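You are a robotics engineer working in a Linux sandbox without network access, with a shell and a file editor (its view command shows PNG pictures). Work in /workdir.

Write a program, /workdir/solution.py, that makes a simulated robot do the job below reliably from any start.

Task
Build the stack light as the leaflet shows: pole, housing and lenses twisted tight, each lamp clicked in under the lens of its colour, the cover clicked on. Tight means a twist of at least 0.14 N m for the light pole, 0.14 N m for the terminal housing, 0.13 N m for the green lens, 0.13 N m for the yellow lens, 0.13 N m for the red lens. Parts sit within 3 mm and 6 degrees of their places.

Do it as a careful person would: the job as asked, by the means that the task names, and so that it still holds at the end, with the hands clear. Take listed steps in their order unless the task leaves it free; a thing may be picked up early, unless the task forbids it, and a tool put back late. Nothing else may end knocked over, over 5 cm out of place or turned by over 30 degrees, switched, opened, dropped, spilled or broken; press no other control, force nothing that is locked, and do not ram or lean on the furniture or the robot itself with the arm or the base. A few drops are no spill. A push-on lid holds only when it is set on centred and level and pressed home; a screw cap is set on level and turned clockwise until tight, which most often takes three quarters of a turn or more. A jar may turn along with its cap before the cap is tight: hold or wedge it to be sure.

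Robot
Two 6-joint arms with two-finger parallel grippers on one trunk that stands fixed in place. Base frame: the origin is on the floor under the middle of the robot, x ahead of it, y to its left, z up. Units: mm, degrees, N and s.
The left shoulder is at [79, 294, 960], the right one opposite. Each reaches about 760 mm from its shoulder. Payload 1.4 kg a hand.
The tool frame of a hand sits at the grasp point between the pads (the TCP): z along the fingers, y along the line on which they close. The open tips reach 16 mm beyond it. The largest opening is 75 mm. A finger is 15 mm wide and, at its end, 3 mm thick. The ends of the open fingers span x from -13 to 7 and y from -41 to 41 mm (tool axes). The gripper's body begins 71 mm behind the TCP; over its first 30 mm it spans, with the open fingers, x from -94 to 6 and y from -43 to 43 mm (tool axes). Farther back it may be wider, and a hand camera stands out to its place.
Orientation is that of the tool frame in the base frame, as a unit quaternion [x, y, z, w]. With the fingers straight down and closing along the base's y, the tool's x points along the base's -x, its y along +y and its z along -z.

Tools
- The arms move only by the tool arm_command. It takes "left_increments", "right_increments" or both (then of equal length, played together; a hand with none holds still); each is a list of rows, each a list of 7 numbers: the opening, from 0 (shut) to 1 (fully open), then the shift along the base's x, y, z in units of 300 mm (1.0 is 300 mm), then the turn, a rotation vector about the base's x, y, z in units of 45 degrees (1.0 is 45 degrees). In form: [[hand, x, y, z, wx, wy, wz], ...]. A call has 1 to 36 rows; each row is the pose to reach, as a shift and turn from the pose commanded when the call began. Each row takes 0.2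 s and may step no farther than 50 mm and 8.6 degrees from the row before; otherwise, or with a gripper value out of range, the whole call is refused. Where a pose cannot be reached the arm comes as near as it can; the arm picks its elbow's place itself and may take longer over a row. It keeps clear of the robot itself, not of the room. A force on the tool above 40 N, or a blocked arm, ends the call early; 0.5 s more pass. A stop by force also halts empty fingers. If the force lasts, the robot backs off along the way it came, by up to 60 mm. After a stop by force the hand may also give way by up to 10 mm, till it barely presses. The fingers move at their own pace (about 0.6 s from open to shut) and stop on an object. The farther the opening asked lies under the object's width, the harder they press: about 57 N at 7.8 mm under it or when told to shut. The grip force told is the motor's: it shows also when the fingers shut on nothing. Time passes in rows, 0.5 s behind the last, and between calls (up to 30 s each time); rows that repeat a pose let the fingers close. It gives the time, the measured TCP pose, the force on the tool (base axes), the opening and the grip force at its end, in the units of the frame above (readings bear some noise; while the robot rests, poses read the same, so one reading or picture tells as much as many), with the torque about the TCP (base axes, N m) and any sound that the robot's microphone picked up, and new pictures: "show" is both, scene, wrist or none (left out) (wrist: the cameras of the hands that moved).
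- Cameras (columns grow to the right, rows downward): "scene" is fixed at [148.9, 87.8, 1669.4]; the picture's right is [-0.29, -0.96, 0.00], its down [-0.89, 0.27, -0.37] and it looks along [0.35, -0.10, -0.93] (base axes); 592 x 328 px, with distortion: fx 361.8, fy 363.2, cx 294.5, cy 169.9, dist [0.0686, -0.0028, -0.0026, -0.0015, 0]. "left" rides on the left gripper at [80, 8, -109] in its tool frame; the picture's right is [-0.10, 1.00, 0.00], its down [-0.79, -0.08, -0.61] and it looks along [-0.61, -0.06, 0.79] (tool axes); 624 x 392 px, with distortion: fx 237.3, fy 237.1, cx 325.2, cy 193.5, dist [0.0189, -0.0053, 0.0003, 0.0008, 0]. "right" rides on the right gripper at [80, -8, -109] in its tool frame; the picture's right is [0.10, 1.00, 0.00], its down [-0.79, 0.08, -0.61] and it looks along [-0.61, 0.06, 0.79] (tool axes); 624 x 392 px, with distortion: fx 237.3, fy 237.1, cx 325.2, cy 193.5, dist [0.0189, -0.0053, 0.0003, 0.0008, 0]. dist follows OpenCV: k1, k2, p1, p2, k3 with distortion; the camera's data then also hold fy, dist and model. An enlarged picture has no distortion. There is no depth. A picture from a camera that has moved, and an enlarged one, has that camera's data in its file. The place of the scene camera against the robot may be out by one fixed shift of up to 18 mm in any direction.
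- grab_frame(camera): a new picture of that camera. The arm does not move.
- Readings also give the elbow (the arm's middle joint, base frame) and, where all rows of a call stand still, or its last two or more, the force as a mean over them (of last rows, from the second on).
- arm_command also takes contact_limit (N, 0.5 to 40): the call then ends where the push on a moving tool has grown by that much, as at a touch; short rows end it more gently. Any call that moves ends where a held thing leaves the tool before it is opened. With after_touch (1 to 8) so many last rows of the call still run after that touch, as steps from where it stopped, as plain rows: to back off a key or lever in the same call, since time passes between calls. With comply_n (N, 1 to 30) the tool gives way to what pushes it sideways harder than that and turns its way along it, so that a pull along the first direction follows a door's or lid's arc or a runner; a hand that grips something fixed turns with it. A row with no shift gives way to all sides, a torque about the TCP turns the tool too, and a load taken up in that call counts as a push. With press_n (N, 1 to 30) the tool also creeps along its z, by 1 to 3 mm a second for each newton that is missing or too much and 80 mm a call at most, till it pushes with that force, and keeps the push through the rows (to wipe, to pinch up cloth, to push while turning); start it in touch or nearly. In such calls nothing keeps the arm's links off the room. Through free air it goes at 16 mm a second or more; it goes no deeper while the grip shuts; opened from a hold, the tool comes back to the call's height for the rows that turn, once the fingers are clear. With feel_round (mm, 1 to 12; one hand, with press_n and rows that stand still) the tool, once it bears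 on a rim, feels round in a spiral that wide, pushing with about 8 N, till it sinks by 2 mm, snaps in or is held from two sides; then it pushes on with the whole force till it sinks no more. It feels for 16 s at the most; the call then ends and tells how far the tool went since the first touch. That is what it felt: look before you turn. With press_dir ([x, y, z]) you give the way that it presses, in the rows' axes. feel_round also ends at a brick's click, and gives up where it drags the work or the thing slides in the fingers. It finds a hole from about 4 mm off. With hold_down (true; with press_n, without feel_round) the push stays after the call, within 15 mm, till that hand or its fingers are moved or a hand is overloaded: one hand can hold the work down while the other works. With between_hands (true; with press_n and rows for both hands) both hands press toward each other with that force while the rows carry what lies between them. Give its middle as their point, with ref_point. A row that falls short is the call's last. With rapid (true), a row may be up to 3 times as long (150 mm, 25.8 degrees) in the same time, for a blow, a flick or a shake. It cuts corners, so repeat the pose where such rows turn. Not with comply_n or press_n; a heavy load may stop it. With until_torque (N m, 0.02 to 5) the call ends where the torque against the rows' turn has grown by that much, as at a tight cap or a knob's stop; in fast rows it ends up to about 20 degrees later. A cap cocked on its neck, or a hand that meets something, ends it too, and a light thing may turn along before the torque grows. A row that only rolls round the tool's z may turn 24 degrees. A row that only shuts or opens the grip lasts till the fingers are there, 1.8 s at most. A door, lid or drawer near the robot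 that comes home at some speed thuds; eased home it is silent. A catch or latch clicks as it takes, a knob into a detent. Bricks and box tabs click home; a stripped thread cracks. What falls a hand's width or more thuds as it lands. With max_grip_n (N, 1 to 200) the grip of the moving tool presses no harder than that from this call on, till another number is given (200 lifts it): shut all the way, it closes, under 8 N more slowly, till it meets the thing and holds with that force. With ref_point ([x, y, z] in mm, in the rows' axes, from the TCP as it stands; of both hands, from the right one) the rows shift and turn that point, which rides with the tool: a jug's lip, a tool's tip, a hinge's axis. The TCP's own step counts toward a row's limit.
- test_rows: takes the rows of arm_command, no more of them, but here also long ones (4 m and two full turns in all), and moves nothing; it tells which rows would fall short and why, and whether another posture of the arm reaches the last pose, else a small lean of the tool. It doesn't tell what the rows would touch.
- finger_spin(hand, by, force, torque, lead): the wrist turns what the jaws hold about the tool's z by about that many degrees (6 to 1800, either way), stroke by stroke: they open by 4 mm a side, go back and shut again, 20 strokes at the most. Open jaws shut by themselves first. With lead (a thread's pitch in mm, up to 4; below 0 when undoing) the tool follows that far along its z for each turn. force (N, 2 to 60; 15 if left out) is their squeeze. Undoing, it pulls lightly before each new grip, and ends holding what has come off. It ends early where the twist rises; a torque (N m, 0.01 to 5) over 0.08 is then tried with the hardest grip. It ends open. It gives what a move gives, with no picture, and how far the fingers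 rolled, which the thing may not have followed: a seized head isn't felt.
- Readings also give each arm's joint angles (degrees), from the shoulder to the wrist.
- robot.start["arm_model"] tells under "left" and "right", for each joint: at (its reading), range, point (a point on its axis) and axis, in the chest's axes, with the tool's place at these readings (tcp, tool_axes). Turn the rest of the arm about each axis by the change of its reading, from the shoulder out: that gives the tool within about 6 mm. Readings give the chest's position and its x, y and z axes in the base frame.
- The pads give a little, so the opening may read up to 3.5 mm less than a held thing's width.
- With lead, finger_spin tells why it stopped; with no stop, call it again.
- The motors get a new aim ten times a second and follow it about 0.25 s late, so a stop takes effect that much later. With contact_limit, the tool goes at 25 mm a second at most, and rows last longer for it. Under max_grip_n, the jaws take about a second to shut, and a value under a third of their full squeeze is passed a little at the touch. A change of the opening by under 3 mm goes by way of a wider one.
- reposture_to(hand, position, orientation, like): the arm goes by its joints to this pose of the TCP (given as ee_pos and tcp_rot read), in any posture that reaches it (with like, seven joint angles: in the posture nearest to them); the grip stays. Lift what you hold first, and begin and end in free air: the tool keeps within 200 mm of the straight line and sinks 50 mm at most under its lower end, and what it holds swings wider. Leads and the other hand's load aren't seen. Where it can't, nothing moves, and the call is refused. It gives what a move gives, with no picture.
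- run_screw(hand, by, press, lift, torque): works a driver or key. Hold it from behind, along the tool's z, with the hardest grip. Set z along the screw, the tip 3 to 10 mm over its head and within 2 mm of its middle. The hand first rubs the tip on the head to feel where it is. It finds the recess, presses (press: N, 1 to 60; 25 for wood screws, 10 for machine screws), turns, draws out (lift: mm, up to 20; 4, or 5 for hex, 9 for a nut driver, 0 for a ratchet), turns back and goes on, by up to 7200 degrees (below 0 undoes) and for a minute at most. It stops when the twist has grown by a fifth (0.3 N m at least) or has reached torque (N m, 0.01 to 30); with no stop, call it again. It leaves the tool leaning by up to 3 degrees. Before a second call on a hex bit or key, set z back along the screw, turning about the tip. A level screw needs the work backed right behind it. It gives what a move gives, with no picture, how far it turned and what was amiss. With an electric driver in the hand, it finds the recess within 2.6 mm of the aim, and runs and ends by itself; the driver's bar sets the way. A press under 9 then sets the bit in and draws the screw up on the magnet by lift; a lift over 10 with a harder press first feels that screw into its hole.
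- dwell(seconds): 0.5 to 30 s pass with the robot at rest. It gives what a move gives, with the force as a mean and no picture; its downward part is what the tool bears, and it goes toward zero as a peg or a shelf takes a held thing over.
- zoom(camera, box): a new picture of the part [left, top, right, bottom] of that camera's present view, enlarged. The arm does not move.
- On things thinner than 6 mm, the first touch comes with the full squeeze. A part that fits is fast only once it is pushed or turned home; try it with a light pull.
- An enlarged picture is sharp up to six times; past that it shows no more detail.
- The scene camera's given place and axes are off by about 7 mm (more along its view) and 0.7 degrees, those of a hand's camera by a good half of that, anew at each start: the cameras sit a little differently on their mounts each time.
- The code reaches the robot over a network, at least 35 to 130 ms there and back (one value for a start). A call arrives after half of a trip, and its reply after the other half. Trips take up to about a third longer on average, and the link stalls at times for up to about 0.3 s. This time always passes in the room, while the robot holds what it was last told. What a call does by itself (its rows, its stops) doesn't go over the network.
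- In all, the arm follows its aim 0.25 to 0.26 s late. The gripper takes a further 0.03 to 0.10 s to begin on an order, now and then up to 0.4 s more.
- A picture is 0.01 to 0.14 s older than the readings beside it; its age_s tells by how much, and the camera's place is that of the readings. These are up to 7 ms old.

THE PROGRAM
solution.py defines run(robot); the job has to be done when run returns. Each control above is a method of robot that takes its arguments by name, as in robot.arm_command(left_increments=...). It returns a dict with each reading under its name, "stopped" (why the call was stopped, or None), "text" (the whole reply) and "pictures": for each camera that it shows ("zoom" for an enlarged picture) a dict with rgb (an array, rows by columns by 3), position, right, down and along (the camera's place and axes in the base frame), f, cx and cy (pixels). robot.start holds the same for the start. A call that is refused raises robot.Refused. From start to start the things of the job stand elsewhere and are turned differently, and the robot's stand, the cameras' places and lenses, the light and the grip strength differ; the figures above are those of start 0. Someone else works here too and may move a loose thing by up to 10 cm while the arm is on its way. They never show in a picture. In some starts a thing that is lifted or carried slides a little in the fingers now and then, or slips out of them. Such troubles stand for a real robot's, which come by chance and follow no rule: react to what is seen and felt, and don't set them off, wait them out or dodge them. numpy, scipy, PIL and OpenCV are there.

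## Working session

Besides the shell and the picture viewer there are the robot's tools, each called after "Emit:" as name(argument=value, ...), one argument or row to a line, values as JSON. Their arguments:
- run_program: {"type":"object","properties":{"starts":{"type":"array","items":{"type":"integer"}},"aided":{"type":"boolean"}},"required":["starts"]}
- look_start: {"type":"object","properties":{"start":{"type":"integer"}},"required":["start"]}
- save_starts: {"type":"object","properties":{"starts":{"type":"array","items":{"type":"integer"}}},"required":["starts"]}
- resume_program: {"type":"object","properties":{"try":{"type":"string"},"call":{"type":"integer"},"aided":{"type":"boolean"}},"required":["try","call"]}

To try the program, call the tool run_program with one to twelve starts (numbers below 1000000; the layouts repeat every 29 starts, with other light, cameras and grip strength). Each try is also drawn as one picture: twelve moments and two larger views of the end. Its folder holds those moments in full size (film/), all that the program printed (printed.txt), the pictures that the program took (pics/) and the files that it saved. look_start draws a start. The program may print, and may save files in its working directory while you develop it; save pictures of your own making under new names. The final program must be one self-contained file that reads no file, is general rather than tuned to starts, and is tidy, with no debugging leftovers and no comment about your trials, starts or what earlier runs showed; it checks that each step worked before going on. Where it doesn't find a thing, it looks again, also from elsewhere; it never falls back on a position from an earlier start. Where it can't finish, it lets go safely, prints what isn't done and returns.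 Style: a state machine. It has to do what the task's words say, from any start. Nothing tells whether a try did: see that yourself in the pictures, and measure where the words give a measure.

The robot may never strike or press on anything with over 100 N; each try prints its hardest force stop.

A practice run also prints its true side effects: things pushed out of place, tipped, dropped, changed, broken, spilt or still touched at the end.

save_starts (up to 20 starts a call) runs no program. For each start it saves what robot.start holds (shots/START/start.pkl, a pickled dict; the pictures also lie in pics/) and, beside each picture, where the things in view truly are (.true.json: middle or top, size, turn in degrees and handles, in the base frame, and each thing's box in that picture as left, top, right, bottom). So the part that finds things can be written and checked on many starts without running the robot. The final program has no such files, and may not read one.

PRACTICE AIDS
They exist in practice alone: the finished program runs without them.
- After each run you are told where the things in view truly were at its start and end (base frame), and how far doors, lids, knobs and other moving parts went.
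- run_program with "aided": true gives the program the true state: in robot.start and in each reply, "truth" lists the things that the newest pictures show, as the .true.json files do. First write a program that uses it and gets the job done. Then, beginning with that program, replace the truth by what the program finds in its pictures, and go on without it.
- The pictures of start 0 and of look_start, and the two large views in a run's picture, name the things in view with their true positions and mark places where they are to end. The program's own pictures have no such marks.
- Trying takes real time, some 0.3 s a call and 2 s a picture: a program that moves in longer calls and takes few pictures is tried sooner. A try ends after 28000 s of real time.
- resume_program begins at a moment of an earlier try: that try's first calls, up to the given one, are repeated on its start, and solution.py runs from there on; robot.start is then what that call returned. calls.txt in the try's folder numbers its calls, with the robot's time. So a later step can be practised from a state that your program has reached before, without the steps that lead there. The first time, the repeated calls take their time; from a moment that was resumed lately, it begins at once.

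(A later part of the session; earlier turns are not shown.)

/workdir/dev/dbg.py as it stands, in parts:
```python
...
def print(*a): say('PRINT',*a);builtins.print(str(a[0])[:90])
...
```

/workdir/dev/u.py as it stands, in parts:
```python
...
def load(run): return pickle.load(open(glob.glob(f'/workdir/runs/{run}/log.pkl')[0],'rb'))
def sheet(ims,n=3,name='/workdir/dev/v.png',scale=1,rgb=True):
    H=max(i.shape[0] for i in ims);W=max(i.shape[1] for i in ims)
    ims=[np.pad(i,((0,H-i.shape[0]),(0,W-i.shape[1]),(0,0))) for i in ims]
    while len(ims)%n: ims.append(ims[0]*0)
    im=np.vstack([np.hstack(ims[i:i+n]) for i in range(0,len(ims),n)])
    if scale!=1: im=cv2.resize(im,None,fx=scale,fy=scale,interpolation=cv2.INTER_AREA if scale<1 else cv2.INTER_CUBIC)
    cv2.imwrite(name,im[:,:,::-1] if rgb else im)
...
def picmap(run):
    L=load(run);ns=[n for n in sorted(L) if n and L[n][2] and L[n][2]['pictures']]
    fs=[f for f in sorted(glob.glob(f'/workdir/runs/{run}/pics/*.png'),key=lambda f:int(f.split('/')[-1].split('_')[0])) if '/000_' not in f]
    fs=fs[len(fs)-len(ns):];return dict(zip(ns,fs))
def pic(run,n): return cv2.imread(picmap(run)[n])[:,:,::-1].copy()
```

```bash
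cd /workdir && cat src/h_job.py; cat dev/dbg.py; cat exp/x4.py
```

```text
# ----------------------------------------------------------------- the job

# Tool poses of the left arm as bearing, reach, height, yaw and tilt; the right arm mirrors them.
PARK = (15, 280, CRUISE_Z, 0, 30)
SURVEY = [(-15, 320, 930, -60, 0), (-18, 380, 930, 0, 30), (-35, 430, 900, 10, 35), (-50, 300, 900, 0, -5),
          (-45, 330, 900, 70, 15), (0, 280, 950, 0, 10)]
HOME = 1.5  # a part that is home lies at most this far above its seat
TORQUE_MARGIN = 2.3  # how many times the asked twist the wrist must feel, its own friction included


def station(arm, bearing, reach, z, yaw, tilt):
    side = SIDE[arm.hand]
    return arm.chain.solve(polar_pose(arm, side * bearing, reach, z, side * yaw, tilt))


class Skills:
    """The moves and looks that the states of the job are made of."""

    def __init__(self, robot):
        self.rig, self.planner = Rig(robot), None
        self.foot = self.rig.parts[0]

    def travel(self, arm, goal):
        way = self.planner.route(arm, goal)
        if way is None:
            raise Setback("no free way was found")
        arm.run_through(way, 35 if self.rig.held(arm) else 44)

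    def park(self, arm):
        if abs(arm.posture() - station(arm, *PARK)).max() > 3:
            self.travel(arm, station(arm, *PARK))

    def approach(self, arm, postures):
        """Go to the last of some postures, with the other arm clear of them all."""
        other = self.rig.other(arm)
        if (self.planner.clearance(other, [other.posture()], {}, partner=postures)[0] < 15
                or not self.planner.route(arm, postures[-1])):
            self.park(other)
        self.travel(arm, postures[-1])

    def watch(self, part, worker, postures, across):
        """Post the other arm where it sees the part's seat while the worker is in any of some postures."""
        arm = self.rig.other(worker)
        posture = next(self.planner.lookouts(arm, self.rig.seat(part)[0] + 10 * UP, postures, (16, 26, 36), across), None)
        if posture is None:
            raise Setback("no view of the light was found")
        self.travel(arm, posture)
        self.glance(arm, self.foot)
        self.check_kit()

    def glance(self, arm, part=None):
        """Take a wide picture, learn from it, and note the parts that are gone from their places."""
        rig, shot = self.rig, self.rig.shoot(arm)
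        scores, layout = rig.track(shot, part), rig.layout()
        for each in layout:
            if each.holder is None and scores.get(each, 1) < Fit.MATCH and shot.vacant(each, layout):
                rig.lose(each)
        return shot

    def close_up(self, arm, part, below=0):
        """An enlarged picture of a part and of so much under it."""
        base, axis = self.rig.place(part)
        spread = (-part.radius - 8 - below / 3, part.radius + 8 + below / 3)
        corners = box(spread, spread, (-below - part.height / 2, part.height / 2))
        return self.rig.shoot(arm, apply(pose(rot(lies(axis) * turn_between(UP, axis)), part.middle(base, axis)), corners))

    def examine(self, arm, part, below=0):
        """Look closely at a part; returns whether it matched."""
        return self.rig.track(self.close_up(arm, part, below), part).get(part, 0) > Fit.MATCH

    def vantages(self, point, rise):
        """For each arm that has one, the nearer first, a posture from which it looks down on a point."""
        for arm in self.rig.nearest(point):
            partner = [station(self.rig.other(arm), *PARK)]
            for posture in itertools.islice(self.planner.lookouts(arm, point, partner, (rise, rise + 8, rise - 8)), 1):
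                yield arm, posture

    def identify(self, part):
        """Go and see how a part rests that has just been found."""
        for arm, posture in itertools.islice(self.vantages(self.rig.middle(part), 40), 1):
            self.approach(arm, [posture])
            self.rig.doubt(part, [5, 5, 0])
            self.rig.observe(self.rig.shoot(arm))
            self.rig.identify(self.close_up(arm, part, 25), part)

    def gauge(self, part):
        """Measure with both cameras how far a part is above its seat."""
        if not any([self.examine(arm, part, 20 + self.rig.gap(part)[0]) for arm in self.rig.arms]):
            raise Setback(f"the {part.name} is not seen at the light")
        trace('gauge', part, self.rig)
        return self.rig.gap(part)[0]

    def check_kit(self):
        for part in self.rig.parts:
            if not part.found:
                raise Setback(f"the {part.name} is gone from its place")

    def clasp(self, arm, width):
        arm.set_grip(0)
        trace('clasp', arm.opening, width)
        if not -4 < arm.opening - width < 1:
            arm.set_grip(opening_for(width))
            raise Setback("the fingers missed the part")

    def offer(self, part, base, axis, gap):
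        """The tool pose that has the held part gap mm above a place."""
        now, direction = self.rig.place(part)
        return shifted(turned(part.holder.tool(), turn_between(direction, axis), now), base + axis * gap - now)

    def swing(self, part, goal):
        """The turns of the shoulder and the wrist that take the underside of the held part to a nearby point."""
        arm, joints, change = part.holder, np.flatnonzero(SHOULDER + WRIST), np.zeros(6)
        for _ in range(3):
            base = apply(arm.tool(arm.posture() + change), self.rig.belief[part][:3])
            levers = np.radians(arm.chain.levers(arm.posture() + change, base))[joints]
            change[joints] += np.linalg.solve(levers.T, goal - base)
        return change

    def insert(self, part):
        """Lower the held part into its mate. Friction holds all joints but those in use, which keeps the aim exact."""
        arm, rig = part.holder, self.rig
        lever = apart(rig.seat(part)[0], arm.chain.base)
        arm.settle(arm.need(self.offer(part, *rig.seat(part), part.overlap)) - SHOULDER * np.degrees(7 / lever), 2.5)
        for _ in range(4):
            self.gauge(part)
            seat, axis = rig.seat(part)
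            change = self.swing(part, seat + axis * (part.overlap - 0.5))
            trace('trim', change)
            if np.linalg.norm(change * WRIST) < 0.16:
                break
            arm.settle(arm.posture() + change * WRIST, 0.4, WRIST)
        arm.run_through([arm.posture() + SHOULDER * (change + np.degrees(3.5 / lever))], 2)
        trace('entered', np.array(rig.gap(part)))
        arm.shake(arm.aim_for(arm.need(self.offer(part, *rig.seat(part), -1))), 0.1)
        arm.strain()
        rig.doubt(part, [0.3, 0, 0.3], 0.5)
        return self.gauge(part) < part.overlap - 1.5

    def release(self, part, rest=None):
        """Let go of the part: on the table, where it is to rest with this axis, or else on the light."""
        arm, rig = part.holder, self.rig
        if rest is None:
            seat, axis = rig.seat(part)
            rig.put(part, part.under, seat + axis * rig.gap(part)[0], axis, [0.3, 0.3, 1], 0.5)
        else:
            rig.rest(part, rig.middle(part), rest, 2)
        arm.let_go()
        arm.withdraw()

    def turn(self, part, stroke):
        """Grip the part on the light, turn it through one stroke and let go; returns whether it resisted as if tight."""
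        arm, rig = stroke.arm, self.rig

        def hold(yaw):
            return arm.need(grip_pose(part, rig.place(part), yaw, stroke.tilt))

        def drag():
            return abs(arm.q - arm.aim)[5] * STIFFNESS[5]

        now = stroke.first + wrap(heading(arm.tool()[:3, 1]) - stroke.first + 15) - 105
        arm.run_through([hold(yaw) for yaw in np.linspace(now, stroke.first, 12)], 20)
        idle = drag()
        self.gauge(part)
        arm.settle(hold(stroke.first), 1.5)
        self.clasp(arm, part.width)
        arm.bear(6)
        start, middle, torques = arm.tool(), rig.place(part)[0], [0.0]
        for begin in range(0, round(stroke.first - stroke.last) - 29, 30):
            arm.follow([arm.need(turned(start, -UP * angle, middle)) for angle in np.linspace(begin, begin + 30, 5)])
            torques.append(drag() - idle)
            if np.mean(torques[-2:]) > TORQUE_MARGIN * part.torque:
                break
        trace('turn', idle, np.array(torques[1:]), arm.torque, arm.force)
        arm.let_go()
        rig.doubt(self.foot, [3, 3, 0])
        rig.doubt(part, [0, 0, 1])
        return np.mean(torques[-2:]) > TORQUE_MARGIN * part.torque


class Job(Skills):
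    """The state machine: each state does one step, checks it and returns the next state."""
    PATIENCE = 24  # how often the plan may be made anew for one part

    def __init__(self, robot):
        super().__init__(robot)
        self.part, self.transfer = self.foot, None

    def run(self, state):
        while state:
            trace('state', self, state)
            try:
                state = state()
            except (Setback, self.rig.robot.Refused) as setback:
                print(f"{state.__name__} ({self.part.name}): {setback}")
                state = {self.recover: self.plan, self.finish: None}.get(state, self.recover)

    def survey(self):
        """Look over the table with both hands' cameras, to find the parts, the free room and the arms' errors."""
        rig = self.rig
        shots = [Shot(arm, rig.robot.start["pictures"][arm.hand]) for arm in rig.arms]
        for arm in rig.arms:
            arm.run_through([station(arm, *PARK)], 44)
        for arm in rig.arms:
            for view in SURVEY + [PARK]:
                arm.run_through([station(arm, *view)], 44)
                shots.append(rig.shoot(arm))
        rig.balance(shots)
        for shot in reversed(shots):
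            rig.observe_fingers(shot)
        rig.locate(shots, [UP], 7)
        self.planner = Planner(rig, Space(rig, shots))
        return self.plan

    def plan(self):
        """Decide what comes next."""
        rig, planner = self.rig, self.planner
        if all(part.fast for part in rig.parts):
            return self.finish
        part = next(part for part in rig.parts if not part.fast)
        if part is not self.part:
            self.part, planner.attempts = part, 0
        planner.attempts += 1
        if planner.attempts > self.PATIENCE:
            return self.finish
        if not all(each.found for each in rig.parts):
            return self.search
        if any(rig.held(arm) for arm in rig.arms):
            held, pick = self.transfer[:2]
            transfer = planner.rehome(held, [pick], {**rig.layout(), held: rig.place(held)})
            if transfer is None:
                raise Setback(f"no spot was found for the {held.name}")
            self.transfer = transfer
            return self.set_down
        if part.holder:
            return self.twist
        if part is self.foot:
            if planner.site is None:
                planner.choose_site()
            if planner.site is None or apart(rig.place(part)[0], planner.site) < 15:
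                part.fast = True
                return self.plan
        else:
            planner.site = rig.place(self.foot)[0]
        self.transfer = planner.next_transfer(part)
        if self.transfer is None:
            raise Setback("no way to fetch it was found")
        return self.pick

    def search(self):
        """Look for the missing parts, first where they last were, then all over the table."""
        rig, shots = self.rig, []
        places = [rig.middle(part) for part in rig.parts if not part.found and part in rig.belief.slots]
        for arm, posture in self.search_postures(places):
            self.approach(arm, [posture])
            shots.append(self.glance(arm))
            for part in rig.locate(shots, RESTS, 3):
                self.identify(part)
            if all(part.found for part in rig.parts):
                return self.plan
        raise Setback("a part was not found")

    def search_postures(self, places):
        for rise, place in itertools.product((54, 36), places):
            yield from self.vantages(place, rise)
        for arm, view in itertools.product(self.rig.arms, SURVEY):
            if self.planner.clearance(arm, [station(arm, *view)], self.rig.layout())[0] > 20:
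                yield arm, station(arm, *view)

    def pick(self):
        """Take a part from the table."""
        rig, part, (arm, yaw, tilt, _, width, postures) = self.rig, self.transfer.part, self.transfer.pick
        expected = rig.middle(part)

        def hold(lift=0.0):
            return shifted(grip_pose(part, rig.place(part), yaw, tilt), UP * lift)

        arm.grip = opening_for(width)
        self.approach(arm, postures)
        rig.doubt(part, [2, 2, 0])
        self.glance(arm, part)
        self.check_kit()
        depth = 2 * expected[2] - TABLE_Z - apply(hold(), [0, 0, 15])[2]
        for lift in (depth + 14, 0, 0, 0):
            if not self.examine(arm, part):
                rig.lose(part)
            self.check_kit()
            if apart(rig.middle(part), expected) > 10:
                raise Setback(f"the {part.name} has moved")
            trace('pickmiss', (arm.tool() - hold())[:3, 3])
            miss = np.linalg.norm((arm.tool() - hold())[:3, 3])
            if miss < 2.5:
                break
            if miss > 10:
                arm.move(hold(lift))
            arm.settle(arm.need(hold(lift)), 2 + lift / 4)
        self.clasp(arm, width)
        rig.take(part, arm)
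        arm.withdraw(part.weight)
        return self.set_down if self.transfer.place else self.set_on

    def carry(self):
        """Bring the held part over its destination, and see how it lies in the fingers there."""
        part, (arm, *_, postures) = self.transfer.part, self.transfer.drop
        self.approach(arm, postures)
        self.rig.doubt(part, [0.7, 0.1, 0.7], 1.5, 2)
        self.glance(arm, part)
        self.check_kit()
        self.examine(arm, part)
        trace('inhand', self.rig.belief[part])

    def set_down(self):
        """Set the held part down on a free spot of the table."""
        part, arm, place = self.transfer.part, self.transfer.drop.arm, self.transfer.place
        self.carry()
        arm.move(self.offer(part, *place, 10))
        self.glance(arm, part)
        arm.settle(arm.need(self.offer(part, *place, 8)), 3)
        arm.move(self.offer(part, *place, -3), 2)
        self.release(part, place[1])
        if not self.examine(arm, part):
            self.rig.lose(part)
        return self.plan

    def set_on(self):
        """Set the held part on the light, centred and level."""
        rig, part, (arm, yaw, *_, postures) = self.rig, self.part, self.transfer.drop
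        rig.doubt(self.foot, [2, 2, 0])
        self.carry()
        self.watch(part, arm, postures, yaw)
        for _ in range(4):
            arm.move(self.offer(part, *rig.seat(part), part.overlap + 12), 7)
            self.gauge(part)
            if self.insert(part):
                break
        else:
            raise Setback("it did not go onto its seat")
        if not part.torque:
            return self.press
        self.release(part)
        return self.twist

    def press(self):
        """Push a lamp or the cover until it has clicked home."""
        rig, part, arm = self.rig, self.part, self.part.holder
        for force in (8, 15, 22, 30):
            arm.push(force)
            rig.doubt(part, [0.5, 0, 0.5], 1)
            if self.gauge(part) < HOME:
                break
        else:
            raise Setback("it did not click")
        self.release(part)
        part.fast = self.gauge(part) < HOME
        return self.plan

    def twist(self):
        """Turn a threaded part clockwise, stroke by stroke, until it is down on its seat and tight."""
        rig, part = self.rig, self.part
        stroke = self.planner.stroke(part, rig.place(part)[0], rig.layout())
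        if stroke is None:
            raise Setback("no hand has room to turn it")
        arm, yaw = stroke.arm, (stroke.first + stroke.last) / 2
        postures = stroke.postures + [arm.need(arm.above(grip_pose(part, rig.place(part), yaw, stroke.tilt)))]
        arm.grip = opening_for(part.width)
        self.approach(arm, postures)
        self.watch(part, arm, postures, None)
        self.glance(arm, self.foot)
        self.gauge(part)
        arm.move(grip_pose(part, rig.place(part), yaw, stroke.tilt))
        tight = any(self.turn(part, stroke) for _ in range(10))
        arm.withdraw()
        part.fast = self.gauge(part) < HOME and tight
        return self.plan

    def recover(self):
        """After a setback: note what the hands still hold, let go of all else, and draw them up."""
        rig = self.rig
        for arm in rig.arms:
            if rig.held(arm) and arm.opening < 5:
                rig.lose(rig.held(arm))
            part = rig.held(arm)
            if not part and arm.grip == 0:
                arm.let_go()
            if self.planner.clearance(arm, [arm.posture()], rig.layout(), arm.opening, part)[0] < 20:
                arm.withdraw(part.weight if part else 0)
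        return self.plan

    def finish(self):
        """Draw both hands clear, and tell what isn't done."""
        for arm in self.rig.arms:
            self.park(arm)
        missing = [part.name for part in self.rig.parts if not part.fast]
        print("Not done: " + ", ".join(missing) if missing else "The stack light is built.")


def run(robot):
    job = Job(robot)
    job.run(job.survey)

# development-only harness
from collections import Counter
import pickle, time, traceback, builtins, glob as _glob
np.set_printoptions(precision=2,suppress=True,linewidth=220,legacy='1.25')
def short(p):
    n=getattr(p,'name',p);return {'light foot':'F','light pole':'P','terminal housing':'H','top cover':'C'}.get(n) or (n[0].upper() if 'lens' in n else n[0] if n.endswith('lamp') else n)
def strip(r): return {**r,'pictures':{k:{**p,'rgb':None} for k,p in r.get('pictures',{}).items()}}
class Spy:
    def __init__(s,robot):
        s._r=robot;s.start=robot.start;s.Refused=robot.Refused;s.log={0:('start',{},robot.start)};s.truth={};s.n=0;s.t=0;s.note(robot.start);s.rig=None
    def note(s,r):
        for t in r.get('truth',[]): s.truth[t['name'].replace(' insert','')]=t
    def __getattr__(s,name):
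        def f(**k):
            try: r=getattr(s._r,name)(**k)
            except s.Refused as e: s.n+=1;s.log[s.n]=(name,k,None);say('REFUSED',name,e);raise
            s.n+=1;s.log[s.n]=(name,k,strip(r));s.note(r);s.t=r.get('time',s.t)
            ex=[l for l in r['text'].split('\n') if not l.startswith(('left_','right_','chest','time','taken','stops so')) and 'of its own' not in l and 'joints allow' not in l]
            if ex: say('REPLY',ex)
            return r
        return f
SPY=None;LOGF=None;OUT='.';SAVE=True
def say(*a):
    builtins.print(SPY.n,f'{SPY.t:.0f}s',*[round(float(x),2) if isinstance(x,float) else x for x in a],file=LOGF,flush=True)
def print(*a): say('PRINT',*a);builtins.print(str(a[0])[:90])
def overlay(view,outl):
    im=np.clip(view.rgb,0,255).astype(np.uint8)
    for k,(e,_) in outl.items():
        d,w=e.locate(2)
        for p,g in zip(e.pixels,(w>0)&(abs(d)<1)): cv2.circle(im,tuple(int(a) for a in p*16),7,(0,255,255) if g else (255,0,255),-1,cv2.LINE_AA,4)
    return im[::-1,::-1]
def err(rig,p):
    t=SPY.truth.get(p.name)
    if not p.found: return short(p)+'?'+(f"{t['centre']}t{t['tilt']}" if t else '')
    b,a=rig.place(p);return short(p)+(f"{np.linalg.norm(b+a*p.height/2-t['centre']):.0f}"+(f"t{t['tilt']}" if t['tilt']>1 else '') if t else '')
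def trace(kind,*a):
    if kind=='observe':
        shot,outline,parts,scores=a;view=shot.view
        say('obs',shot.arm.hand,f'x{view.focal/237.3:.1f}',' '.join(f'{short(parts[k])}{s:.2f}' for k,s in scores.items()))
        cv2.imwrite(f'{OUT}/o{SPY.n:04d}.jpg',overlay(view,outline(view))[:,:,::-1],[1,90])
    elif kind=='state':
        job,st=a;t=job.transfer
        say('STATE',st.__name__,short(job.part),t and f'{short(t.part)} {t.pick.arm.hand} t{t.pick.tilt}>{t.drop.tilt} {t.place and np.r_[t.place]}' if st.__name__=='pick' else '',' '.join(err(job.rig,p) for p in job.rig.parts) if SPY.truth and job.planner else '')
        if SAVE and job.planner: ckpt(job,st.__name__)
    elif kind=='gauge':
        p,rig=a;s,ax=rig.seat(p);b,d=rig.place(p);t=SPY.truth.get(p.name);f=SPY.truth.get('light foot')
        say('gauge',short(p),b-s,np.degrees((d-ax)[:2]),t and (t['centre'],t['yaw'],t['tilt'],f['centre'][:2],f['yaw']))
    elif kind=='claim': say('claim',short(a[0][0].part),len(a[0]),a[1],a[0][0].middle,a[0][0].axis)
    else: say(kind,*a)
SPACES={}
class _P(pickle.Pickler):
    top=None
    def persistent_id(s,o):
        if isinstance(o,Spy): return 'spy'
        if isinstance(o,type) and globals().get(o.__name__) is o: return 'c:'+o.__name__
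        if isinstance(o,Space) and o is not s.top:
            if id(o) not in SPACES:
                SPACES[id(o)]=(f'sp_{SPY.n}.pkl',o);p=_P(open(SPACES[id(o)][0],'wb'));p.top=o;p.dump(o)
            return 's:'+SPACES[id(o)][0]
_Old=namedtuple('Old','arm yaw tilt postures')
class _U(pickle.Unpickler):
    def persistent_load(s,p): return SPY if p=='spy' else (_Old if p=='c:Grasp' and '/022' in _U.dir else globals()[p[2:]]) if p[0]=='c' else _U(open(_U.dir+p[2:],'rb')).load()
def ckpt(job,name): _P(open(f'ck_{SPY.n}_{name}.pkl','wb')).dump((job,name,SPY.start['pictures']['left']['rgb'].shape,strip(SPY.start),SPY.truth,SPY.t))
def restore(run,n,name='*'):
    _U.dir=f'/workdir/runs/{run}/';import os
    job,name,shape,SPY.start,SPY.truth,SPY.t=_U(open(min(_glob.glob(_U.dir+f'ck_{n}_{name}.pkl'),key=lambda f:'plan' not in f),'rb')).load();SPY.n=n
    for p in SPY.start['pictures'].values(): p['rgb']=np.zeros(shape,np.uint8)
    for p,k in zip(job.rig.parts,kit()): p.__dict__.update({a:b for a,b in k.__dict__.items() if a not in('found','holder','fast','under') or a not in p.__dict__})
    if not hasattr(job.planner,'dice'): job.planner.attempts,job.planner.dice,job.attempts,job.transfer=0,np.random.default_rng(0),0,None
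    return job,getattr(job,name)
main=run
def run(robot):
    global SPY,LOGF
    SPY=Spy(robot);LOGF=open('log.txt','w');t0=time.time()
    try: main(SPY)
    except Exception: say(traceback.format_exc());builtins.print(traceback.format_exc()[-400:])
    finally:
        say('real',time.time()-t0,'cpu',time.process_time());pickle.dump(SPY.log,open('log.pkl','wb'))
def until(job,state,stop):
    while state and state not in stop:
        trace('state',job,state)
        try: state=state()
        except Setback as e: print(f'{state.__name__} (x): {e}');state=job.plan if state==job.recover else job.recover
def toss(job,part,lean):
    rig,pl=job.rig,job.planner;lay=rig.layout()
    for sl in ((54,48,-36,-31) if lean>60 else (25,33,41,16,48)):
      for g in pl.grasps(part,lay,sl):
        for spot in pl.free_spots(part,lay,()):
            if pl.space.read(pl.space.margins,spot)<70: continue
            for turn in range(-90,91,30):
                q=g.arm.solve(pose(attitude(g.arm.bearing(spot)+turn,sl-np.sign(sl)*lean),spot+UP*85),3)
                if q is not None and pl.clearance(g.arm,[q],without(lay,part))[0]>10:
                    job.transfer=Transfer(part,g,g,(spot,UP));until(job,job.pick,[job.set_down,job.plan])
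                    job.approach(g.arm,[q]);say('TOSS',part.name,rig.middle(part));g.arm.let_go();rig.lose(part);rig.call('dwell',seconds=2);say(err(rig,part))
                    until(job,job.search,[job.plan]);return
    say('no toss',part.name)
def main(robot):
    job,st=restore("022_start0",int(min(int(f.split('ck_')[1].split('_')[0]) for f in _glob.glob('/workdir/runs/022_start0/ck_*_pick.pkl'))),'pick');P=job.rig.parts
    for k,lean in((9,110),(1,35),(3,30),(4,60),(2,80)): toss(job,P[k],lean)
    job.run(job.plan)
```

```bash
cd /workdir && cat dev/ed.py dev/o.py dev/u.py dev/ck.py dev/l.sh dev/ev.py; ls runs | tail -15
```

```text
def sub(f,a,b,n=1):
    import glob
    if len(f)==1: f=glob.glob(f'/workdir/src/{f}_*.py')[0]
    s=open(f).read();assert s.count(a)>=1,(f,a);assert n==0 or s.count(a)==1,(f,a,'many');open(f,'w').write(s.replace(a,b))
def between(f,a,b,new):
    import glob
    if len(f)==1: f=glob.glob(f'/workdir/src/{f}_*.py')[0]
    s=open(f).read();i=s.index(a);j=s.index(b,i+1) if b else len(s);open(f,'w').write(s[:i]+new+s[j:])
from u import *
import os
run=sys.argv[1];ims=[]
if os.path.exists('/workdir/dev/v.png'): os.remove('/workdir/dev/v.png')
for n in sys.argv[2:]:
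    if '_' in n: run=n;continue
    f=picmap(run).get(int(n[1:]),'') if n[0]=='r' else f'/tmp/rp/{run}/o{int(n[1:]):04d}.jpg' if n[0]=='t' else f'/workdir/runs/{run}/o{int(n):04d}.jpg'
    if not os.path.exists(f): print('missing',n);continue
    im=cv2.imread(f);im=im[::-1,::-1].copy() if n[0]=='r' else im;cv2.putText(im,n,(5,20),0,.7,(0,0,255),2);ims.append(im)
sheet(ims,min(len(ims),2 if len(ims)==4 else 3),rgb=False,scale=1 if len(ims) in(1,2,4) else .8)
import pickle, numpy as np, cv2, glob, json, sys
def load(run): return pickle.load(open(glob.glob(f'/workdir/runs/{run}/log.pkl')[0],'rb'))
def sheet(ims,n=3,name='/workdir/dev/v.png',scale=1,rgb=True):
    H=max(i.shape[0] for i in ims);W=max(i.shape[1] for i in ims)
    ims=[np.pad(i,((0,H-i.shape[0]),(0,W-i.shape[1]),(0,0))) for i in ims]
    while len(ims)%n: ims.append(ims[0]*0)
    im=np.vstack([np.hstack(ims[i:i+n]) for i in range(0,len(ims),n)])
    if scale!=1: im=cv2.resize(im,None,fx=scale,fy=scale,interpolation=cv2.INTER_AREA if scale<1 else cv2.INTER_CUBIC)
    cv2.imwrite(name,im[:,:,::-1] if rgb else im)
def plot(series,title='',W=420,H=330,eq=False):
    im=np.full((H,W,3),255,np.uint8);P=np.vstack([np.c_[x,y] for x,y in series]);lo,hi=P.min(0),P.max(0);sp=hi-lo+1e-9
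    if eq: sp=np.array([W-50,H-45])*max(sp/[W-50,H-45])
    f=lambda x,y:(int(40+(x-lo[0])/sp[0]*(W-50)),int(H-25-(y-lo[1])/sp[1]*(H-45)))
    for d in(0,1):
        st=10**np.floor(np.log10(sp[d]/2));st*=2 if sp[d]/st>9 else 1
        for v in np.arange(np.ceil(lo[d]/st),hi[d]/st+.01)*st:
            a,b=(f(v,lo[1]),f(v,hi[1])) if d==0 else (f(lo[0],v),f(hi[0],v))
            cv2.line(im,a,b,(220,220,220));cv2.putText(im,f'{v:.3g}',(a[0]-8,H-8) if d==0 else (2,a[1]+3),0,.35,(0,0,0))
    for (x,y),c in zip(series,[(0,0,255),(255,0,0),(0,160,0),(0,0,0),(200,0,200),(0,180,180)]*3):
        for p in zip(x,y): cv2.circle(im,f(*p),2,c,-1)
    cv2.putText(im,title,(45,14),0,.5,(0,0,0));return im
import functools
@functools.lru_cache(None)
def picmap(run):
    L=load(run);ns=[n for n in sorted(L) if n and L[n][2] and L[n][2]['pictures']]
    fs=[f for f in sorted(glob.glob(f'/workdir/runs/{run}/pics/*.png'),key=lambda f:int(f.split('/')[-1].split('_')[0])) if '/000_' not in f]
    fs=fs[len(fs)-len(ns):];return dict(zip(ns,fs))
def pic(run,n): return cv2.imread(picmap(run)[n])[:,:,::-1].copy()
from u import *
import types,io,time,os
sys.path.insert(0,'/workdir');import solution as S
S.SPY=types.SimpleNamespace(n=0,t=0,truth={});S.LOGF=sys.stdout
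def cks(run,state): return sorted(int(f.split('ck_')[1].split('_')[0]) for f in glob.glob(f'/workdir/runs/{run}/ck_*_{state}.pkl'))
#!/bin/bash
# l.sh run from to [exclude regex]
awk -v a=$2 -v b=$3 '($1+0>=a && $1+0<=b) || $1!~/^[0-9]+$/' /workdir/runs/$1/log.txt | grep -Ev "${4:-xxxx}" | cut -c1-${W:-150}
import sys,glob,re
for d in sorted(glob.glob(f'/workdir/runs/{sys.argv[1]}*'),key=lambda d:int(d.split('start')[1])):
    L=open(d+'/log.txt').read().split('\n');print('==',d[14:],L[-2][:60]);st='';lo='';snd=''
    for i,l in enumerate(L):
        w=l.split()
        if 'STATE' in l: st=w[3]+' '+w[4]
        if ' obs ' in l: lo=l
        if 'heard' in l: snd+=f" {w[0]}:{st[:2]}{st[-1]}:{re.search('heard: ([a-z, ]*)',l)[1]}"
        if 'JUMP' in l: print('  ',st,l[:100])
        if 'PRINT' in l and 'built' not in l and 'Not done' not in l:
            q=re.findall(r'\w\?\[[^]]*\]t\d+',L[i+1]);print('  ',w[0],st,l.split('): ',1)[-1][:60].replace(' from its place',''),'|',' '.join(lo.split()[3:])[:60] if 'gone' in l or 'seen' in l else re.sub('.*can: ','',L[i-1])[:90] if 'REPLY' in L[i-1] and 'reach' in l else '',*q)
    print('   sounds',snd)
020_start3
021_start3
022_start0
022_start1
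022_start2
022_start3
022_start4
022_start5
022_start6
022_start7
022_start8
022_start9
023_start8
024_start7
025_start0
```

```bash
cd /workdir/dev && grep -n "STATE\|identify" ../runs/025_start0/log.txt | grep -E " C |identify" | cut -c1-170 | head -40
```

```text
1:30 54s STATE pick P C left t48>48 [465. 270. 740.   0.   0.   1.] F3 P3 H2 g4 G5 y3 Y3 r4 R4 C3
35:50 91s identify [0.96 0.9  0.07 0.   0.   0.05 0.04 0.01 0.06 0.   0.01 0.   0.   0.02] [464.18 244.62 740.     0.    -0.     1.  ] 0.96
70:72 146s identify [0.02 0.04 0.01 0.01 0.61 0.01 0.   0.   0.01 0.01 0.96 0.   0.   0.  ] [447.95  19.26 752.5   -0.6   -0.81   0.  ] 0.96
107:104 215s identify [0.02 0.04 0.01 0.04 0.04 0.07 0.   0.03 0.01 0.01 0.47 0.79 0.79 0.  ] [478.89  43.06 747.85   0.31  -1.     0.  ] 0.79
142:126 270s identify [0.35 0.84 0.03 0.04 0.02 0.05 0.05 0.05 0.01 0.   0.03 0.06 0.07 0.01] [478.47  76.16 779.99  -0.    -0.    -1.  ] 0.88
483:561 1170s identify [0.02 0.02 0.01 0.06 0.03 0.1  0.01 0.01 0.01 0.01 0.   0.69 0.69 0.02] [478.73  41.94 747.85   0.28  -1.     0.  ] 0.72
528:583 1218s identify [0.01 0.03 0.01 0.   0.03 0.06 0.01 0.01 0.02 0.02 0.04 0.73 0.75 0.02] [478.51  41.97 747.85   0.28  -0.99   0.  ] 0.73
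976:994 2015s STATE pick C C left t25>25 None F2 P2 H2 g2 G2 y3 Y2 r3 R3 C3t180
986:1004 2033s STATE set_on C  F2 P2 H2 g2 G2 y3 Y2 r3 R3 C3t180
1102:1095 2206s STATE recover C  F3 P3 H3 g3 G4 y4 Y4 r4 R4 C4t179
1103:1096 2209s STATE plan C  F3 P3 H3 g3 G4 y4 Y4 r4 R4 C3t179
1104:1096 2209s STATE set_down C  F3 P3 H3 g3 G4 y4 Y4 r4 R4 C3t179
1111:1108 2233s STATE plan C  F3 P3 H4 g4 G4 y4 Y4 r4 R4 C3t180
1112:1108 2233s STATE pick C C left t25>25 None F3 P3 H4 g4 G4 y4 Y4 r4 R4 C3t180
1122:1118 2248s STATE set_on C  F3 P3 H4 g4 G4 y4 Y4 r4 R4 C4t180
1215:1192 2384s STATE recover C  F3 P3 H3 g3 G3 y3 Y3 r3 R3 C4t179
1216:1193 2387s STATE plan C  F3 P3 H3 g3 G3 y3 Y3 r3 R3 C3t179
1217:1193 2387s STATE set_down C  F3 P3 H3 g3 G3 y3 Y3 r3 R3 C3t179
1224:1205 2410s STATE plan C  F3 P3 H3 g3 G3 y3 Y3 r4 R3 C3t180
1225:1205 2410s STATE pick C C left t25>25 None F3 P3 H3 g3 G3 y3 Y3 r4 R3 C3t180
1235:1215 2426s STATE set_on C  F3 P3 H3 g3 G3 y3 Y3 r3 R3 C3t180
1361:1316 2639s STATE recover C  F3 P3 H3 g3 G3 y3 Y3 r3 R3 C3t179
1362:1317 2642s STATE plan C  F3 P3 H3 g3 G3 y3 Y3 r3 R3 C4t179
1363:1317 2642s STATE set_down C  F3 P3 H3 g3 G3 y3 Y3 r3 R3 C4t179
1370:1329 2666s STATE plan C  F3 P3 H3 g3 G3 y3 Y3 r4 R3 C3t180
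1371:1329 2666s STATE pick C C left t33>33 None F3 P3 H3 g3 G3 y3 Y3 r4 R3 C3t180
1383:1341 2689s STATE set_on C  F3 P3 H3 g3 G3 y3 Y3 r3 R3 C2t180
1485:1414 2828s STATE recover C  F2 P2 H2 g2 G2 y3 Y3 r3 R3 C2t179
1486:1415 2832s STATE plan C  F2 P2 H2 g2 G2 y3 Y3 r3 R3 C2t179
1487:1415 2832s STATE set_down C  F2 P2 H2 g2 G2 y3 Y3 r3 R3 C2t179
1494:1427 2856s STATE plan C  F2 P2 H2 g2 G3 y3 Y3 r3 R3 C2t180
1495:1427 2856s STATE pick C C left t25>25 None F2 P2 H2 g2 G3 y3 Y3 r3 R3 C2t180
1504:1436 2868s STATE set_on C  F2 P2 H2 g2 G3 y3 Y3 r3 R3 C3t180
1592:1505 2986s STATE recover C  F3 P3 H3 g3 G3 y3 Y3 r3 R3 C3t179
1593:1506 2990s STATE plan C  F3 P3 H3 g3 G3 y3 Y3 r3 R3 C3t179
1594:1506 2990s STATE set_down C  F3 P3 H3 g3 G3 y3 Y3 r3 R3 C3t179
1602:1519 3019s STATE plan C  F3 P3 H3 g3 G3 y3 Y3 r3 R3 C2t180
1603:1519 3019s STATE pick C C left t25>25 None F3 P3 H3 g3 G3 y3 Y3 r3 R3 C2t180
1614:1530 3038s STATE set_on C  F3 P3 H3 g3 G3 y3 Y3 r3 R3 C3t180
1729:1622 3224s STATE recover C  F3 P3 H3 g3 G3 y3 Y3 r4 R3 C3t180
```

```bash
cd /workdir/dev && ./l.sh 025_start0 994 1004; ./l.sh 025_start0 30 50 settle; python3 - <<'E'
from u import *
import re
ims=[]
L=load('025_start0');pm=picmap('025_start0')
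ns=[n for n in pm if L[n][0]=='zoom' and (30<=n<=50 or 994<=n<=1004)]
print(ns)
for n in ns:
    im=pic('025_start0',n)[::-1,::-1].astype(float);im=np.clip(im*2.5,0,255).astype(np.uint8).copy();cv2.putText(im,str(n),(5,20),0,.7,(255,0,0),2);ims.append(im)
sheet(ims,3,scale=.8)
E
```

```text
994 2015s obs right x4.6 G0.96 Y1.00 R0.82
994 2015s gauge R [-0.04 -0.    0.11] [0.01 0.07] ([331.0, 150.0, 963.0], 157.0, 0, [331.0, 150.0], 69.0)
994 2015s STATE plan R  F2 P2 H2 g2 G2 y3 Y2 r3 R3 C3t180
994 2015s STATE pick C C left t25>25 None F2 P2 H2 g2 G2 y3 Y2 r3 R3 C3t180
996 2020s obs left x1.0 C0.98
997 2020s obs left x3.1 C0.92
997 2020s pickmiss [-1.98 -2.87 70.82]
999 2022s obs left x3.1 C0.95
999 2022s pickmiss [ 0.66 -0.41 24.72]
1001 2028s settle l [ 0.02  0.1   0.05 -0.22  0.2   0.06] [ 0.23  0.34 -0.64] 2.0 [9.4  4.42 0.86] -0.0
1002 2028s obs left x3.2 C0.90
1002 2028s pickmiss [ 0.71  0.12 -0.44]
1003 2030s clasp 48.4 50.1
1004 2033s STATE set_on C  F2 P2 H2 g2 G2 y3 Y2 r3 R3 C3t180
30 54s STATE pick P C left t48>48 [465. 270. 740.   0.   0.   1.] F3 P3 H2 g4 G5 y3 Y3 r4 R4 C3
32 58s obs left x1.0 F0.98 g0.93 y0.97 r0.96 C0.99
33 58s obs left x3.1 C0.98
33 58s pickmiss [-1.71  1.36 70.72]
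35 62s obs left x3.9 C0.96
35 62s pickmiss [ 0.97 -0.76 22.93]
37 64s obs left x3.8 C0.68
37 64s obs left x3.8 C0.65
37 64s pickmiss [-2.33  0.63 -0.47]
38 66s clasp 48.7 50.1
40 74s TOSS top cover [465.19 284.69 818.1 ]
43 79s C?[464.0, 242.0, 747.0]t180
43 79s STATE search P  F3 P3 H2 g4 G5 y3 Y3 r4 R4 C?[464.0, 242.0, 747.0]t180
45 84s obs left x1.0 F1.00 P0.87 g1.00 G0.99 y0.86 Y0.87 R0.99
47 87s obs left x1.0 F0.95 P0.86 g1.00 G1.00 y0.90 R0.99
47 87s claim C 2 1.64 [463.86 245.3  747.5 ] [0. 0. 1.]
47 87s obs left x1.0 F1.00 P0.87 g1.00 G0.99 y0.89 Y0.93 R0.99 C1.00
47 87s obs left x1.0 F0.96 P0.85 g1.00 G1.00 y0.90 R0.99 C1.00
49 91s obs left x1.0 F0.99 P0.82 G0.98 y0.90 Y1.00 R0.99 C1.00
50 91s obs left x3.6 C0.96
50 91s obs left x3.6 C0.90
50 91s obs left x3.6 C0.07
50 91s obs left x3.6 C0.00
50 91s obs left x3.6 C0.00
50 91s obs left x3.6 C0.05
50 91s obs left x3.6 C0.04
50 91s obs left x3.6 C0.01
50 91s obs left x3.6 C0.06
50 91s obs left x3.6 C0.00
50 91s obs left x3.6 C0.01
50 91s obs left x3.6 C0.00
50 91s obs left x3.6 C0.00
50 91s obs left x3.6 C0.02
50 91s obs left x3.6 C0.96
50 91s identify [0.96 0.9  0.07 0.   0.   0.05 0.04 0.01 0.06 0.   0.01 0.   0.   0.02] [464.18 244.62 740.     0.    -0.     1.  ] 0.96
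50 91s STATE pick P P left t25>25 [450.  15. 740.   0.   0.   1.] F3 P3 H2 g4 G5 y3 Y3 r4 R4 C3t180
[33, 35, 37, 50, 994, 997, 999, 1002]
```

View /workdir/dev/v.png

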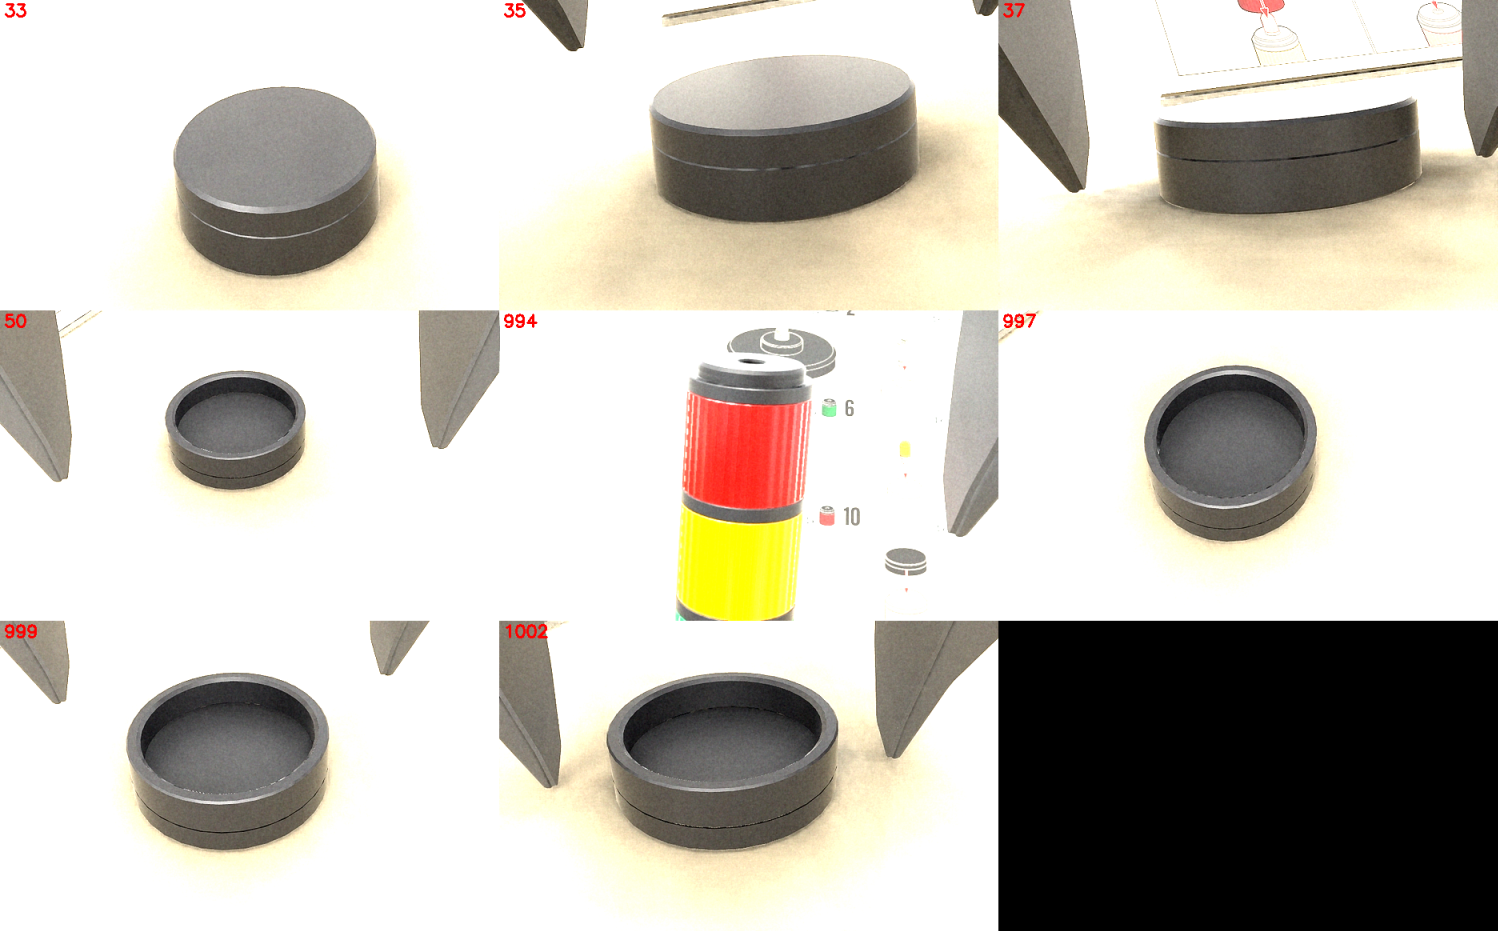

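```bash
cd /workdir/dev && W=260 ./l.sh 025_start0 903 926 "obs|settle"; python3 - <<'E'
from u import *
L=load('025_start0')
for n in (905,906,907,908,909,910,922,923,924):
    r=L[n][2]
    if r and 'left_ee_pos' in r: print(n,L[n][0],r['left_joint angles'],r['left_ee_pos'],r['right_joint angles'],r['right_ee_pos'])
E
```

```text
906 1854s gauge r [-0.01  0.11  0.12] [-0.   -0.22] ([334.0, 153.0, 950.0], -82.0, 0, [334.0, 153.0], 94.0)
906 1854s STATE plan r  F2 P2 H3 g3 G3 y3 Y3 r3 R4 C3t180
906 1854s STATE pick R R left t25>25 None F2 P2 H3 g3 G3 y3 Y3 r3 R4 C3t180
907 1858s REPLY ['left hand out of reach, approached as far as the arm can: row 17 (row 17: the arm would meet the other arm; short by 4.0 mm and 0.0 degrees)']
908 1859s PRINT pick (red lens): a pose was out of reach
908 1859s STATE recover R  F2 P2 H3 g3 G3 y3 Y3 r3 R4 C3t180
908 1859s STATE plan R  F2 P2 H3 g3 G3 y3 Y3 r3 R4 C3t180
908 1859s STATE pick R R left t25>25 None F2 P2 H3 g3 G3 y3 Y3 r3 R4 C3t180
909 1860s REPLY ['left hand out of reach, approached as far as the arm can: row 1 (row 1: the arm would meet the other arm; short by 3.0 mm and 0.0 degrees)']
910 1861s PRINT pick (red lens): a pose was out of reach
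910 1861s STATE recover R  F2 P2 H3 g3 G3 y3 Y3 r3 R4 C3t180
910 1861s STATE plan R  F2 P2 H3 g3 G3 y3 Y3 r3 R4 C3t180
910 1861s STATE pick R R left t25>25 None F2 P2 H3 g3 G3 y3 Y3 r3 R4 C3t180
911 1862s REPLY ['left hand out of reach, approached as far as the arm can: row 2 (row 2: the arm would meet the other arm; short by 11.0 mm and 2.0 degrees)']
912 1863s PRINT pick (red lens): a pose was out of reach
912 1863s STATE recover R  F2 P2 H3 g3 G3 y3 Y3 r3 R4 C3t180
912 1863s STATE plan R  F2 P2 H3 g3 G3 y3 Y3 r3 R4 C3t180
912 1863s STATE pick R R left t25>25 None F2 P2 H3 g3 G3 y3 Y3 r3 R4 C3t180
913 1864s REPLY ['right hand out of reach, approached as far as the arm can: row 2 (row 2: the arm would meet the other arm; short by 4.0 mm and 1.0 degrees)']
914 1865s PRINT pick (red lens): a pose was out of reach
914 1865s STATE recover R  F2 P2 H3 g3 G3 y3 Y3 r3 R4 C3t180
914 1865s STATE plan R  F2 P2 H3 g3 G3 y3 Y3 r3 R4 C3t180
914 1865s STATE pick R R left t25>25 None F2 P2 H3 g3 G3 y3 Y3 r3 R4 C3t180
915 1866s REPLY ['left hand out of reach, approached as far as the arm can: row 1 (row 1: the arm would meet the other arm; short by 6.0 mm and 1.0 degrees)']
916 1866s PRINT pick (red lens): a pose was out of reach
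916 1866s STATE recover R  F2 P2 H3 g3 G3 y3 Y3 r3 R4 C3t180
916 1866s STATE plan R  F2 P2 H3 g3 G3 y3 Y3 r3 R4 C3t180
916 1866s STATE pick R R left t25>25 None F2 P2 H3 g3 G3 y3 Y3 r3 R4 C3t180
917 1867s REPLY ['left hand out of reach, approached as far as the arm can: row 1 (row 1: the arm would meet the other arm; short by 6.0 mm and 1.0 degrees)']
918 1868s PRINT pick (red lens): a pose was out of reach
918 1868s STATE recover R  F2 P2 H3 g3 G3 y3 Y3 r3 R4 C3t180
918 1868s STATE plan R  F2 P2 H3 g3 G3 y3 Y3 r3 R4 C3t180
918 1868s STATE pick R R left t25>25 None F2 P2 H3 g3 G3 y3 Y3 r3 R4 C3t180
919 1869s REPLY ['left hand out of reach, approached as far as the arm can: row 1 (row 1: the arm would meet the other arm; short by 4.0 mm and 1.0 degrees)']
920 1870s PRINT pick (red lens): a pose was out of reach
920 1870s STATE recover R  F2 P2 H3 g3 G3 y3 Y3 r3 R4 C3t180
920 1870s STATE plan R  F2 P2 H3 g3 G3 y3 Y3 r3 R4 C3t180
920 1870s STATE pick R R left t25>25 None F2 P2 H3 g3 G3 y3 Y3 r3 R4 C3t180
921 1871s REPLY ['left hand out of reach, approached as far as the arm can: row 1 (row 1: the arm would meet the other arm; short by 6.0 mm and 1.0 degrees)']
922 1871s PRINT pick (red lens): a pose was out of reach
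922 1871s STATE recover R  F2 P2 H3 g3 G3 y3 Y3 r3 R4 C3t180
922 1871s STATE plan R  F2 P2 H3 g3 G3 y3 Y3 r3 R4 C3t180
922 1871s STATE pick R R left t33>33 None F2 P2 H3 g3 G3 y3 Y3 r3 R4 C3t180
925 1874s pickmiss [-1.45 -1.22 69.26]
907 arm_command [35.1, 61.6, 0.0, 42.0, 54.9, 89.6, 0.1] [510.6, -18.2, 846.4] [60.7, -4.5, 0.0, 111.5, 32.1, 93.0, -1.3] [251.9, 22.1, 998.9]
908 reposture_to [35.0, 61.5, 0.0, 41.9, 54.6, 89.5, 0.1] [512.2, -18.6, 848.0] [60.7, -4.5, 0.0, 111.5, 32.1, 93.0, -1.3] [251.9, 22.1, 998.9]
909 arm_command [35.1, 62.0, 0.0, 40.5, 54.8, 89.5, 0.1] [515.3, -21.7, 850.9] [60.7, -4.5, 0.0, 111.5, 32.1, 93.0, -1.3] [251.9, 22.2, 998.9]
910 reposture_to [35.0, 61.8, 0.0, 40.7, 54.7, 89.5, 0.1] [515.8, -21.0, 851.4] [60.7, -4.5, 0.0, 111.5, 32.1, 93.0, -1.3] [251.9, 22.1, 999.0]
922 reposture_to [35.0, 61.9, 0.0, 40.6, 54.2, 89.5, 0.5] [517.1, -22.8, 852.0] [57.1, -5.0, 0.0, 111.5, 32.7, 93.0, -1.3] [270.6, 7.6, 1000.8]
923 arm_command [33.1, 55.7, 0.0, 56.8, 38.4, 75.5, -22.7] [522.4, -31.5, 841.0] [57.1, -5.0, 0.0, 111.5, 32.7, 93.0, -1.3] [270.6, 7.6, 1000.8]
```

```bash
cd /workdir/dev && ./l.sh 025_start0 548 600 "settle" | grep -v "g0.0" | head -50; python3 o.py 025_start0 104 r104 552 553 r553 575
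```

```text
549 1142s obs left x3.8 g0.81 R0.92
549 1142s pickmiss [ 0.5  -0.35 27.25]
553 1152s obs left x3.6 g0.45 R0.98
553 1152s obs left x3.6 g0.45 R0.98
553 1152s PRINT pick (green lamp): the green lamp is gone from its place
553 1152s STATE recover g  F2 P2 H2 g?[482.0, 24.0, 748.0]t90 G5 y2 Y2 r4 R4 C3t180
554 1155s STATE plan g  F2 P2 H2 g?[482.0, 24.0, 748.0]t90 G5 y2 Y2 r4 R4 C3t180
554 1155s STATE search g  F2 P2 H2 g?[482.0, 24.0, 748.0]t90 G5 y2 Y2 r4 R4 C3t180
556 1158s obs left x1.0 F0.93 y0.92 Y0.95 R1.00 C0.99
558 1166s obs right x1.0 F1.00 P0.98 H1.00 G1.00 y0.87 Y1.00 R1.00
558 1166s claim g 2 1.37 [481.79  25.48 747.85] [ 0.5  -0.87  0.  ]
558 1166s obs left x1.0 F0.93 g1.00 y0.92 Y0.95 R1.00 C0.99
558 1166s obs right x1.0 F1.00 P0.98 H1.00 g1.00 G1.00 y0.83 Y1.00 R1.00
560 1170s obs left x1.0 F1.00 H1.00 g0.94 G1.00 y0.91 Y0.96 r1.00 R0.99 C0.89
561 1170s obs left x4.1 g0.10 R0.89
561 1170s obs left x4.1 g0.69 R0.90
561 1170s obs left x4.1 g0.69 R0.90
561 1170s obs left x4.1 g0.72 R0.89
561 1170s identify [0.02 0.02 0.01 0.06 0.03 0.1  0.01 0.01 0.01 0.01 0.   0.69 0.69 0.02] [478.73  41.94 747.85   0.28  -1.     0.  ] 0.72
561 1170s STATE plan g  F2 P2 H2 g2t90 G4 y2 Y2 r4 R3 C3t180
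561 1170s STATE pick g g left t25>25 [441.5   30.28 747.85   0.5    0.87   0.  ] F2 P2 H2 g2t90 G4 y2 Y2 r4 R3 C3t180
563 1176s obs left x1.0 g0.77 y0.97 Y0.88 r1.00 R0.98
563 1176s obs left x1.0 g0.77 y0.97 Y0.88 r1.00 R0.98
564 1176s obs left x4.1 g0.90 R0.93
564 1176s pickmiss [ 1.44 -1.42 70.77]
566 1179s obs left x3.8 g0.82 R0.91
566 1179s pickmiss [ 1.31 -1.01 27.4 ]
570 1189s obs left x3.6 g0.46 R0.97
570 1189s obs left x3.6 g0.45 R0.97
570 1189s pickmiss [ 1.62  2.43 -0.57]
575 1204s obs left x3.6 g0.42 R0.98
575 1204s obs left x3.6 g0.44 R0.97
575 1204s PRINT pick (green lamp): the green lamp is gone from its place
575 1204s STATE recover g  F2 P2 H2 g?[482.0, 24.0, 748.0]t90 G4 y2 Y2 r3 R3 C3t180
576 1207s STATE plan g  F2 P2 H2 g?[482.0, 24.0, 748.0]t90 G4 y2 Y2 r3 R3 C3t180
576 1207s STATE search g  F2 P2 H2 g?[482.0, 24.0, 748.0]t90 G4 y2 Y2 r3 R3 C3t180
578 1209s obs left x1.0 G1.00 y0.83 Y0.96 r1.00 R1.00 C0.87
580 1215s obs right x1.0 F1.00 G0.99 y0.78 Y0.99 r1.00 R1.00
580 1215s claim g 2 1.34 [481.4   25.69 747.85] [ 0.5  -0.87  0.  ]
580 1215s obs left x1.0 g0.88 G1.00 y0.83 Y0.96 r1.00 R1.00 C0.87
580 1215s obs right x1.0 F1.00 g0.95 G0.99 y0.78 Y0.99 r1.00 R1.00
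582 1218s obs left x1.0 F0.90 H0.77 g1.00 G1.00 y1.00 Y0.92 r1.00 R0.99
583 1218s obs left x4.3 H0.97 g0.73 R0.95
583 1218s obs left x4.3 H0.97 g0.75 R0.95
583 1218s obs left x4.3 H0.99 g0.73 R0.95
583 1218s identify [0.01 0.03 0.01 0.   0.03 0.06 0.01 0.01 0.02 0.02 0.04 0.73 0.75 0.02] [478.51  41.97 747.85   0.28  -0.99   0.  ] 0.73
583 1218s STATE plan g  F2 P2 H2 g2t90 G4 y2 Y2 r3 R3 C3t180
583 1218s STATE pick g g left t25>25 [441.5   15.28 747.85   0.5    0.87   0.  ] F2 P2 H2 g2t90 G4 y2 Y2 r3 R3 C3t180
585 1224s obs left x1.0 g0.79 y1.00 Y0.88 R0.99
585 1224s obs left x1.0 g0.74 y1.00 Y0.88 R0.99
missing 552
```

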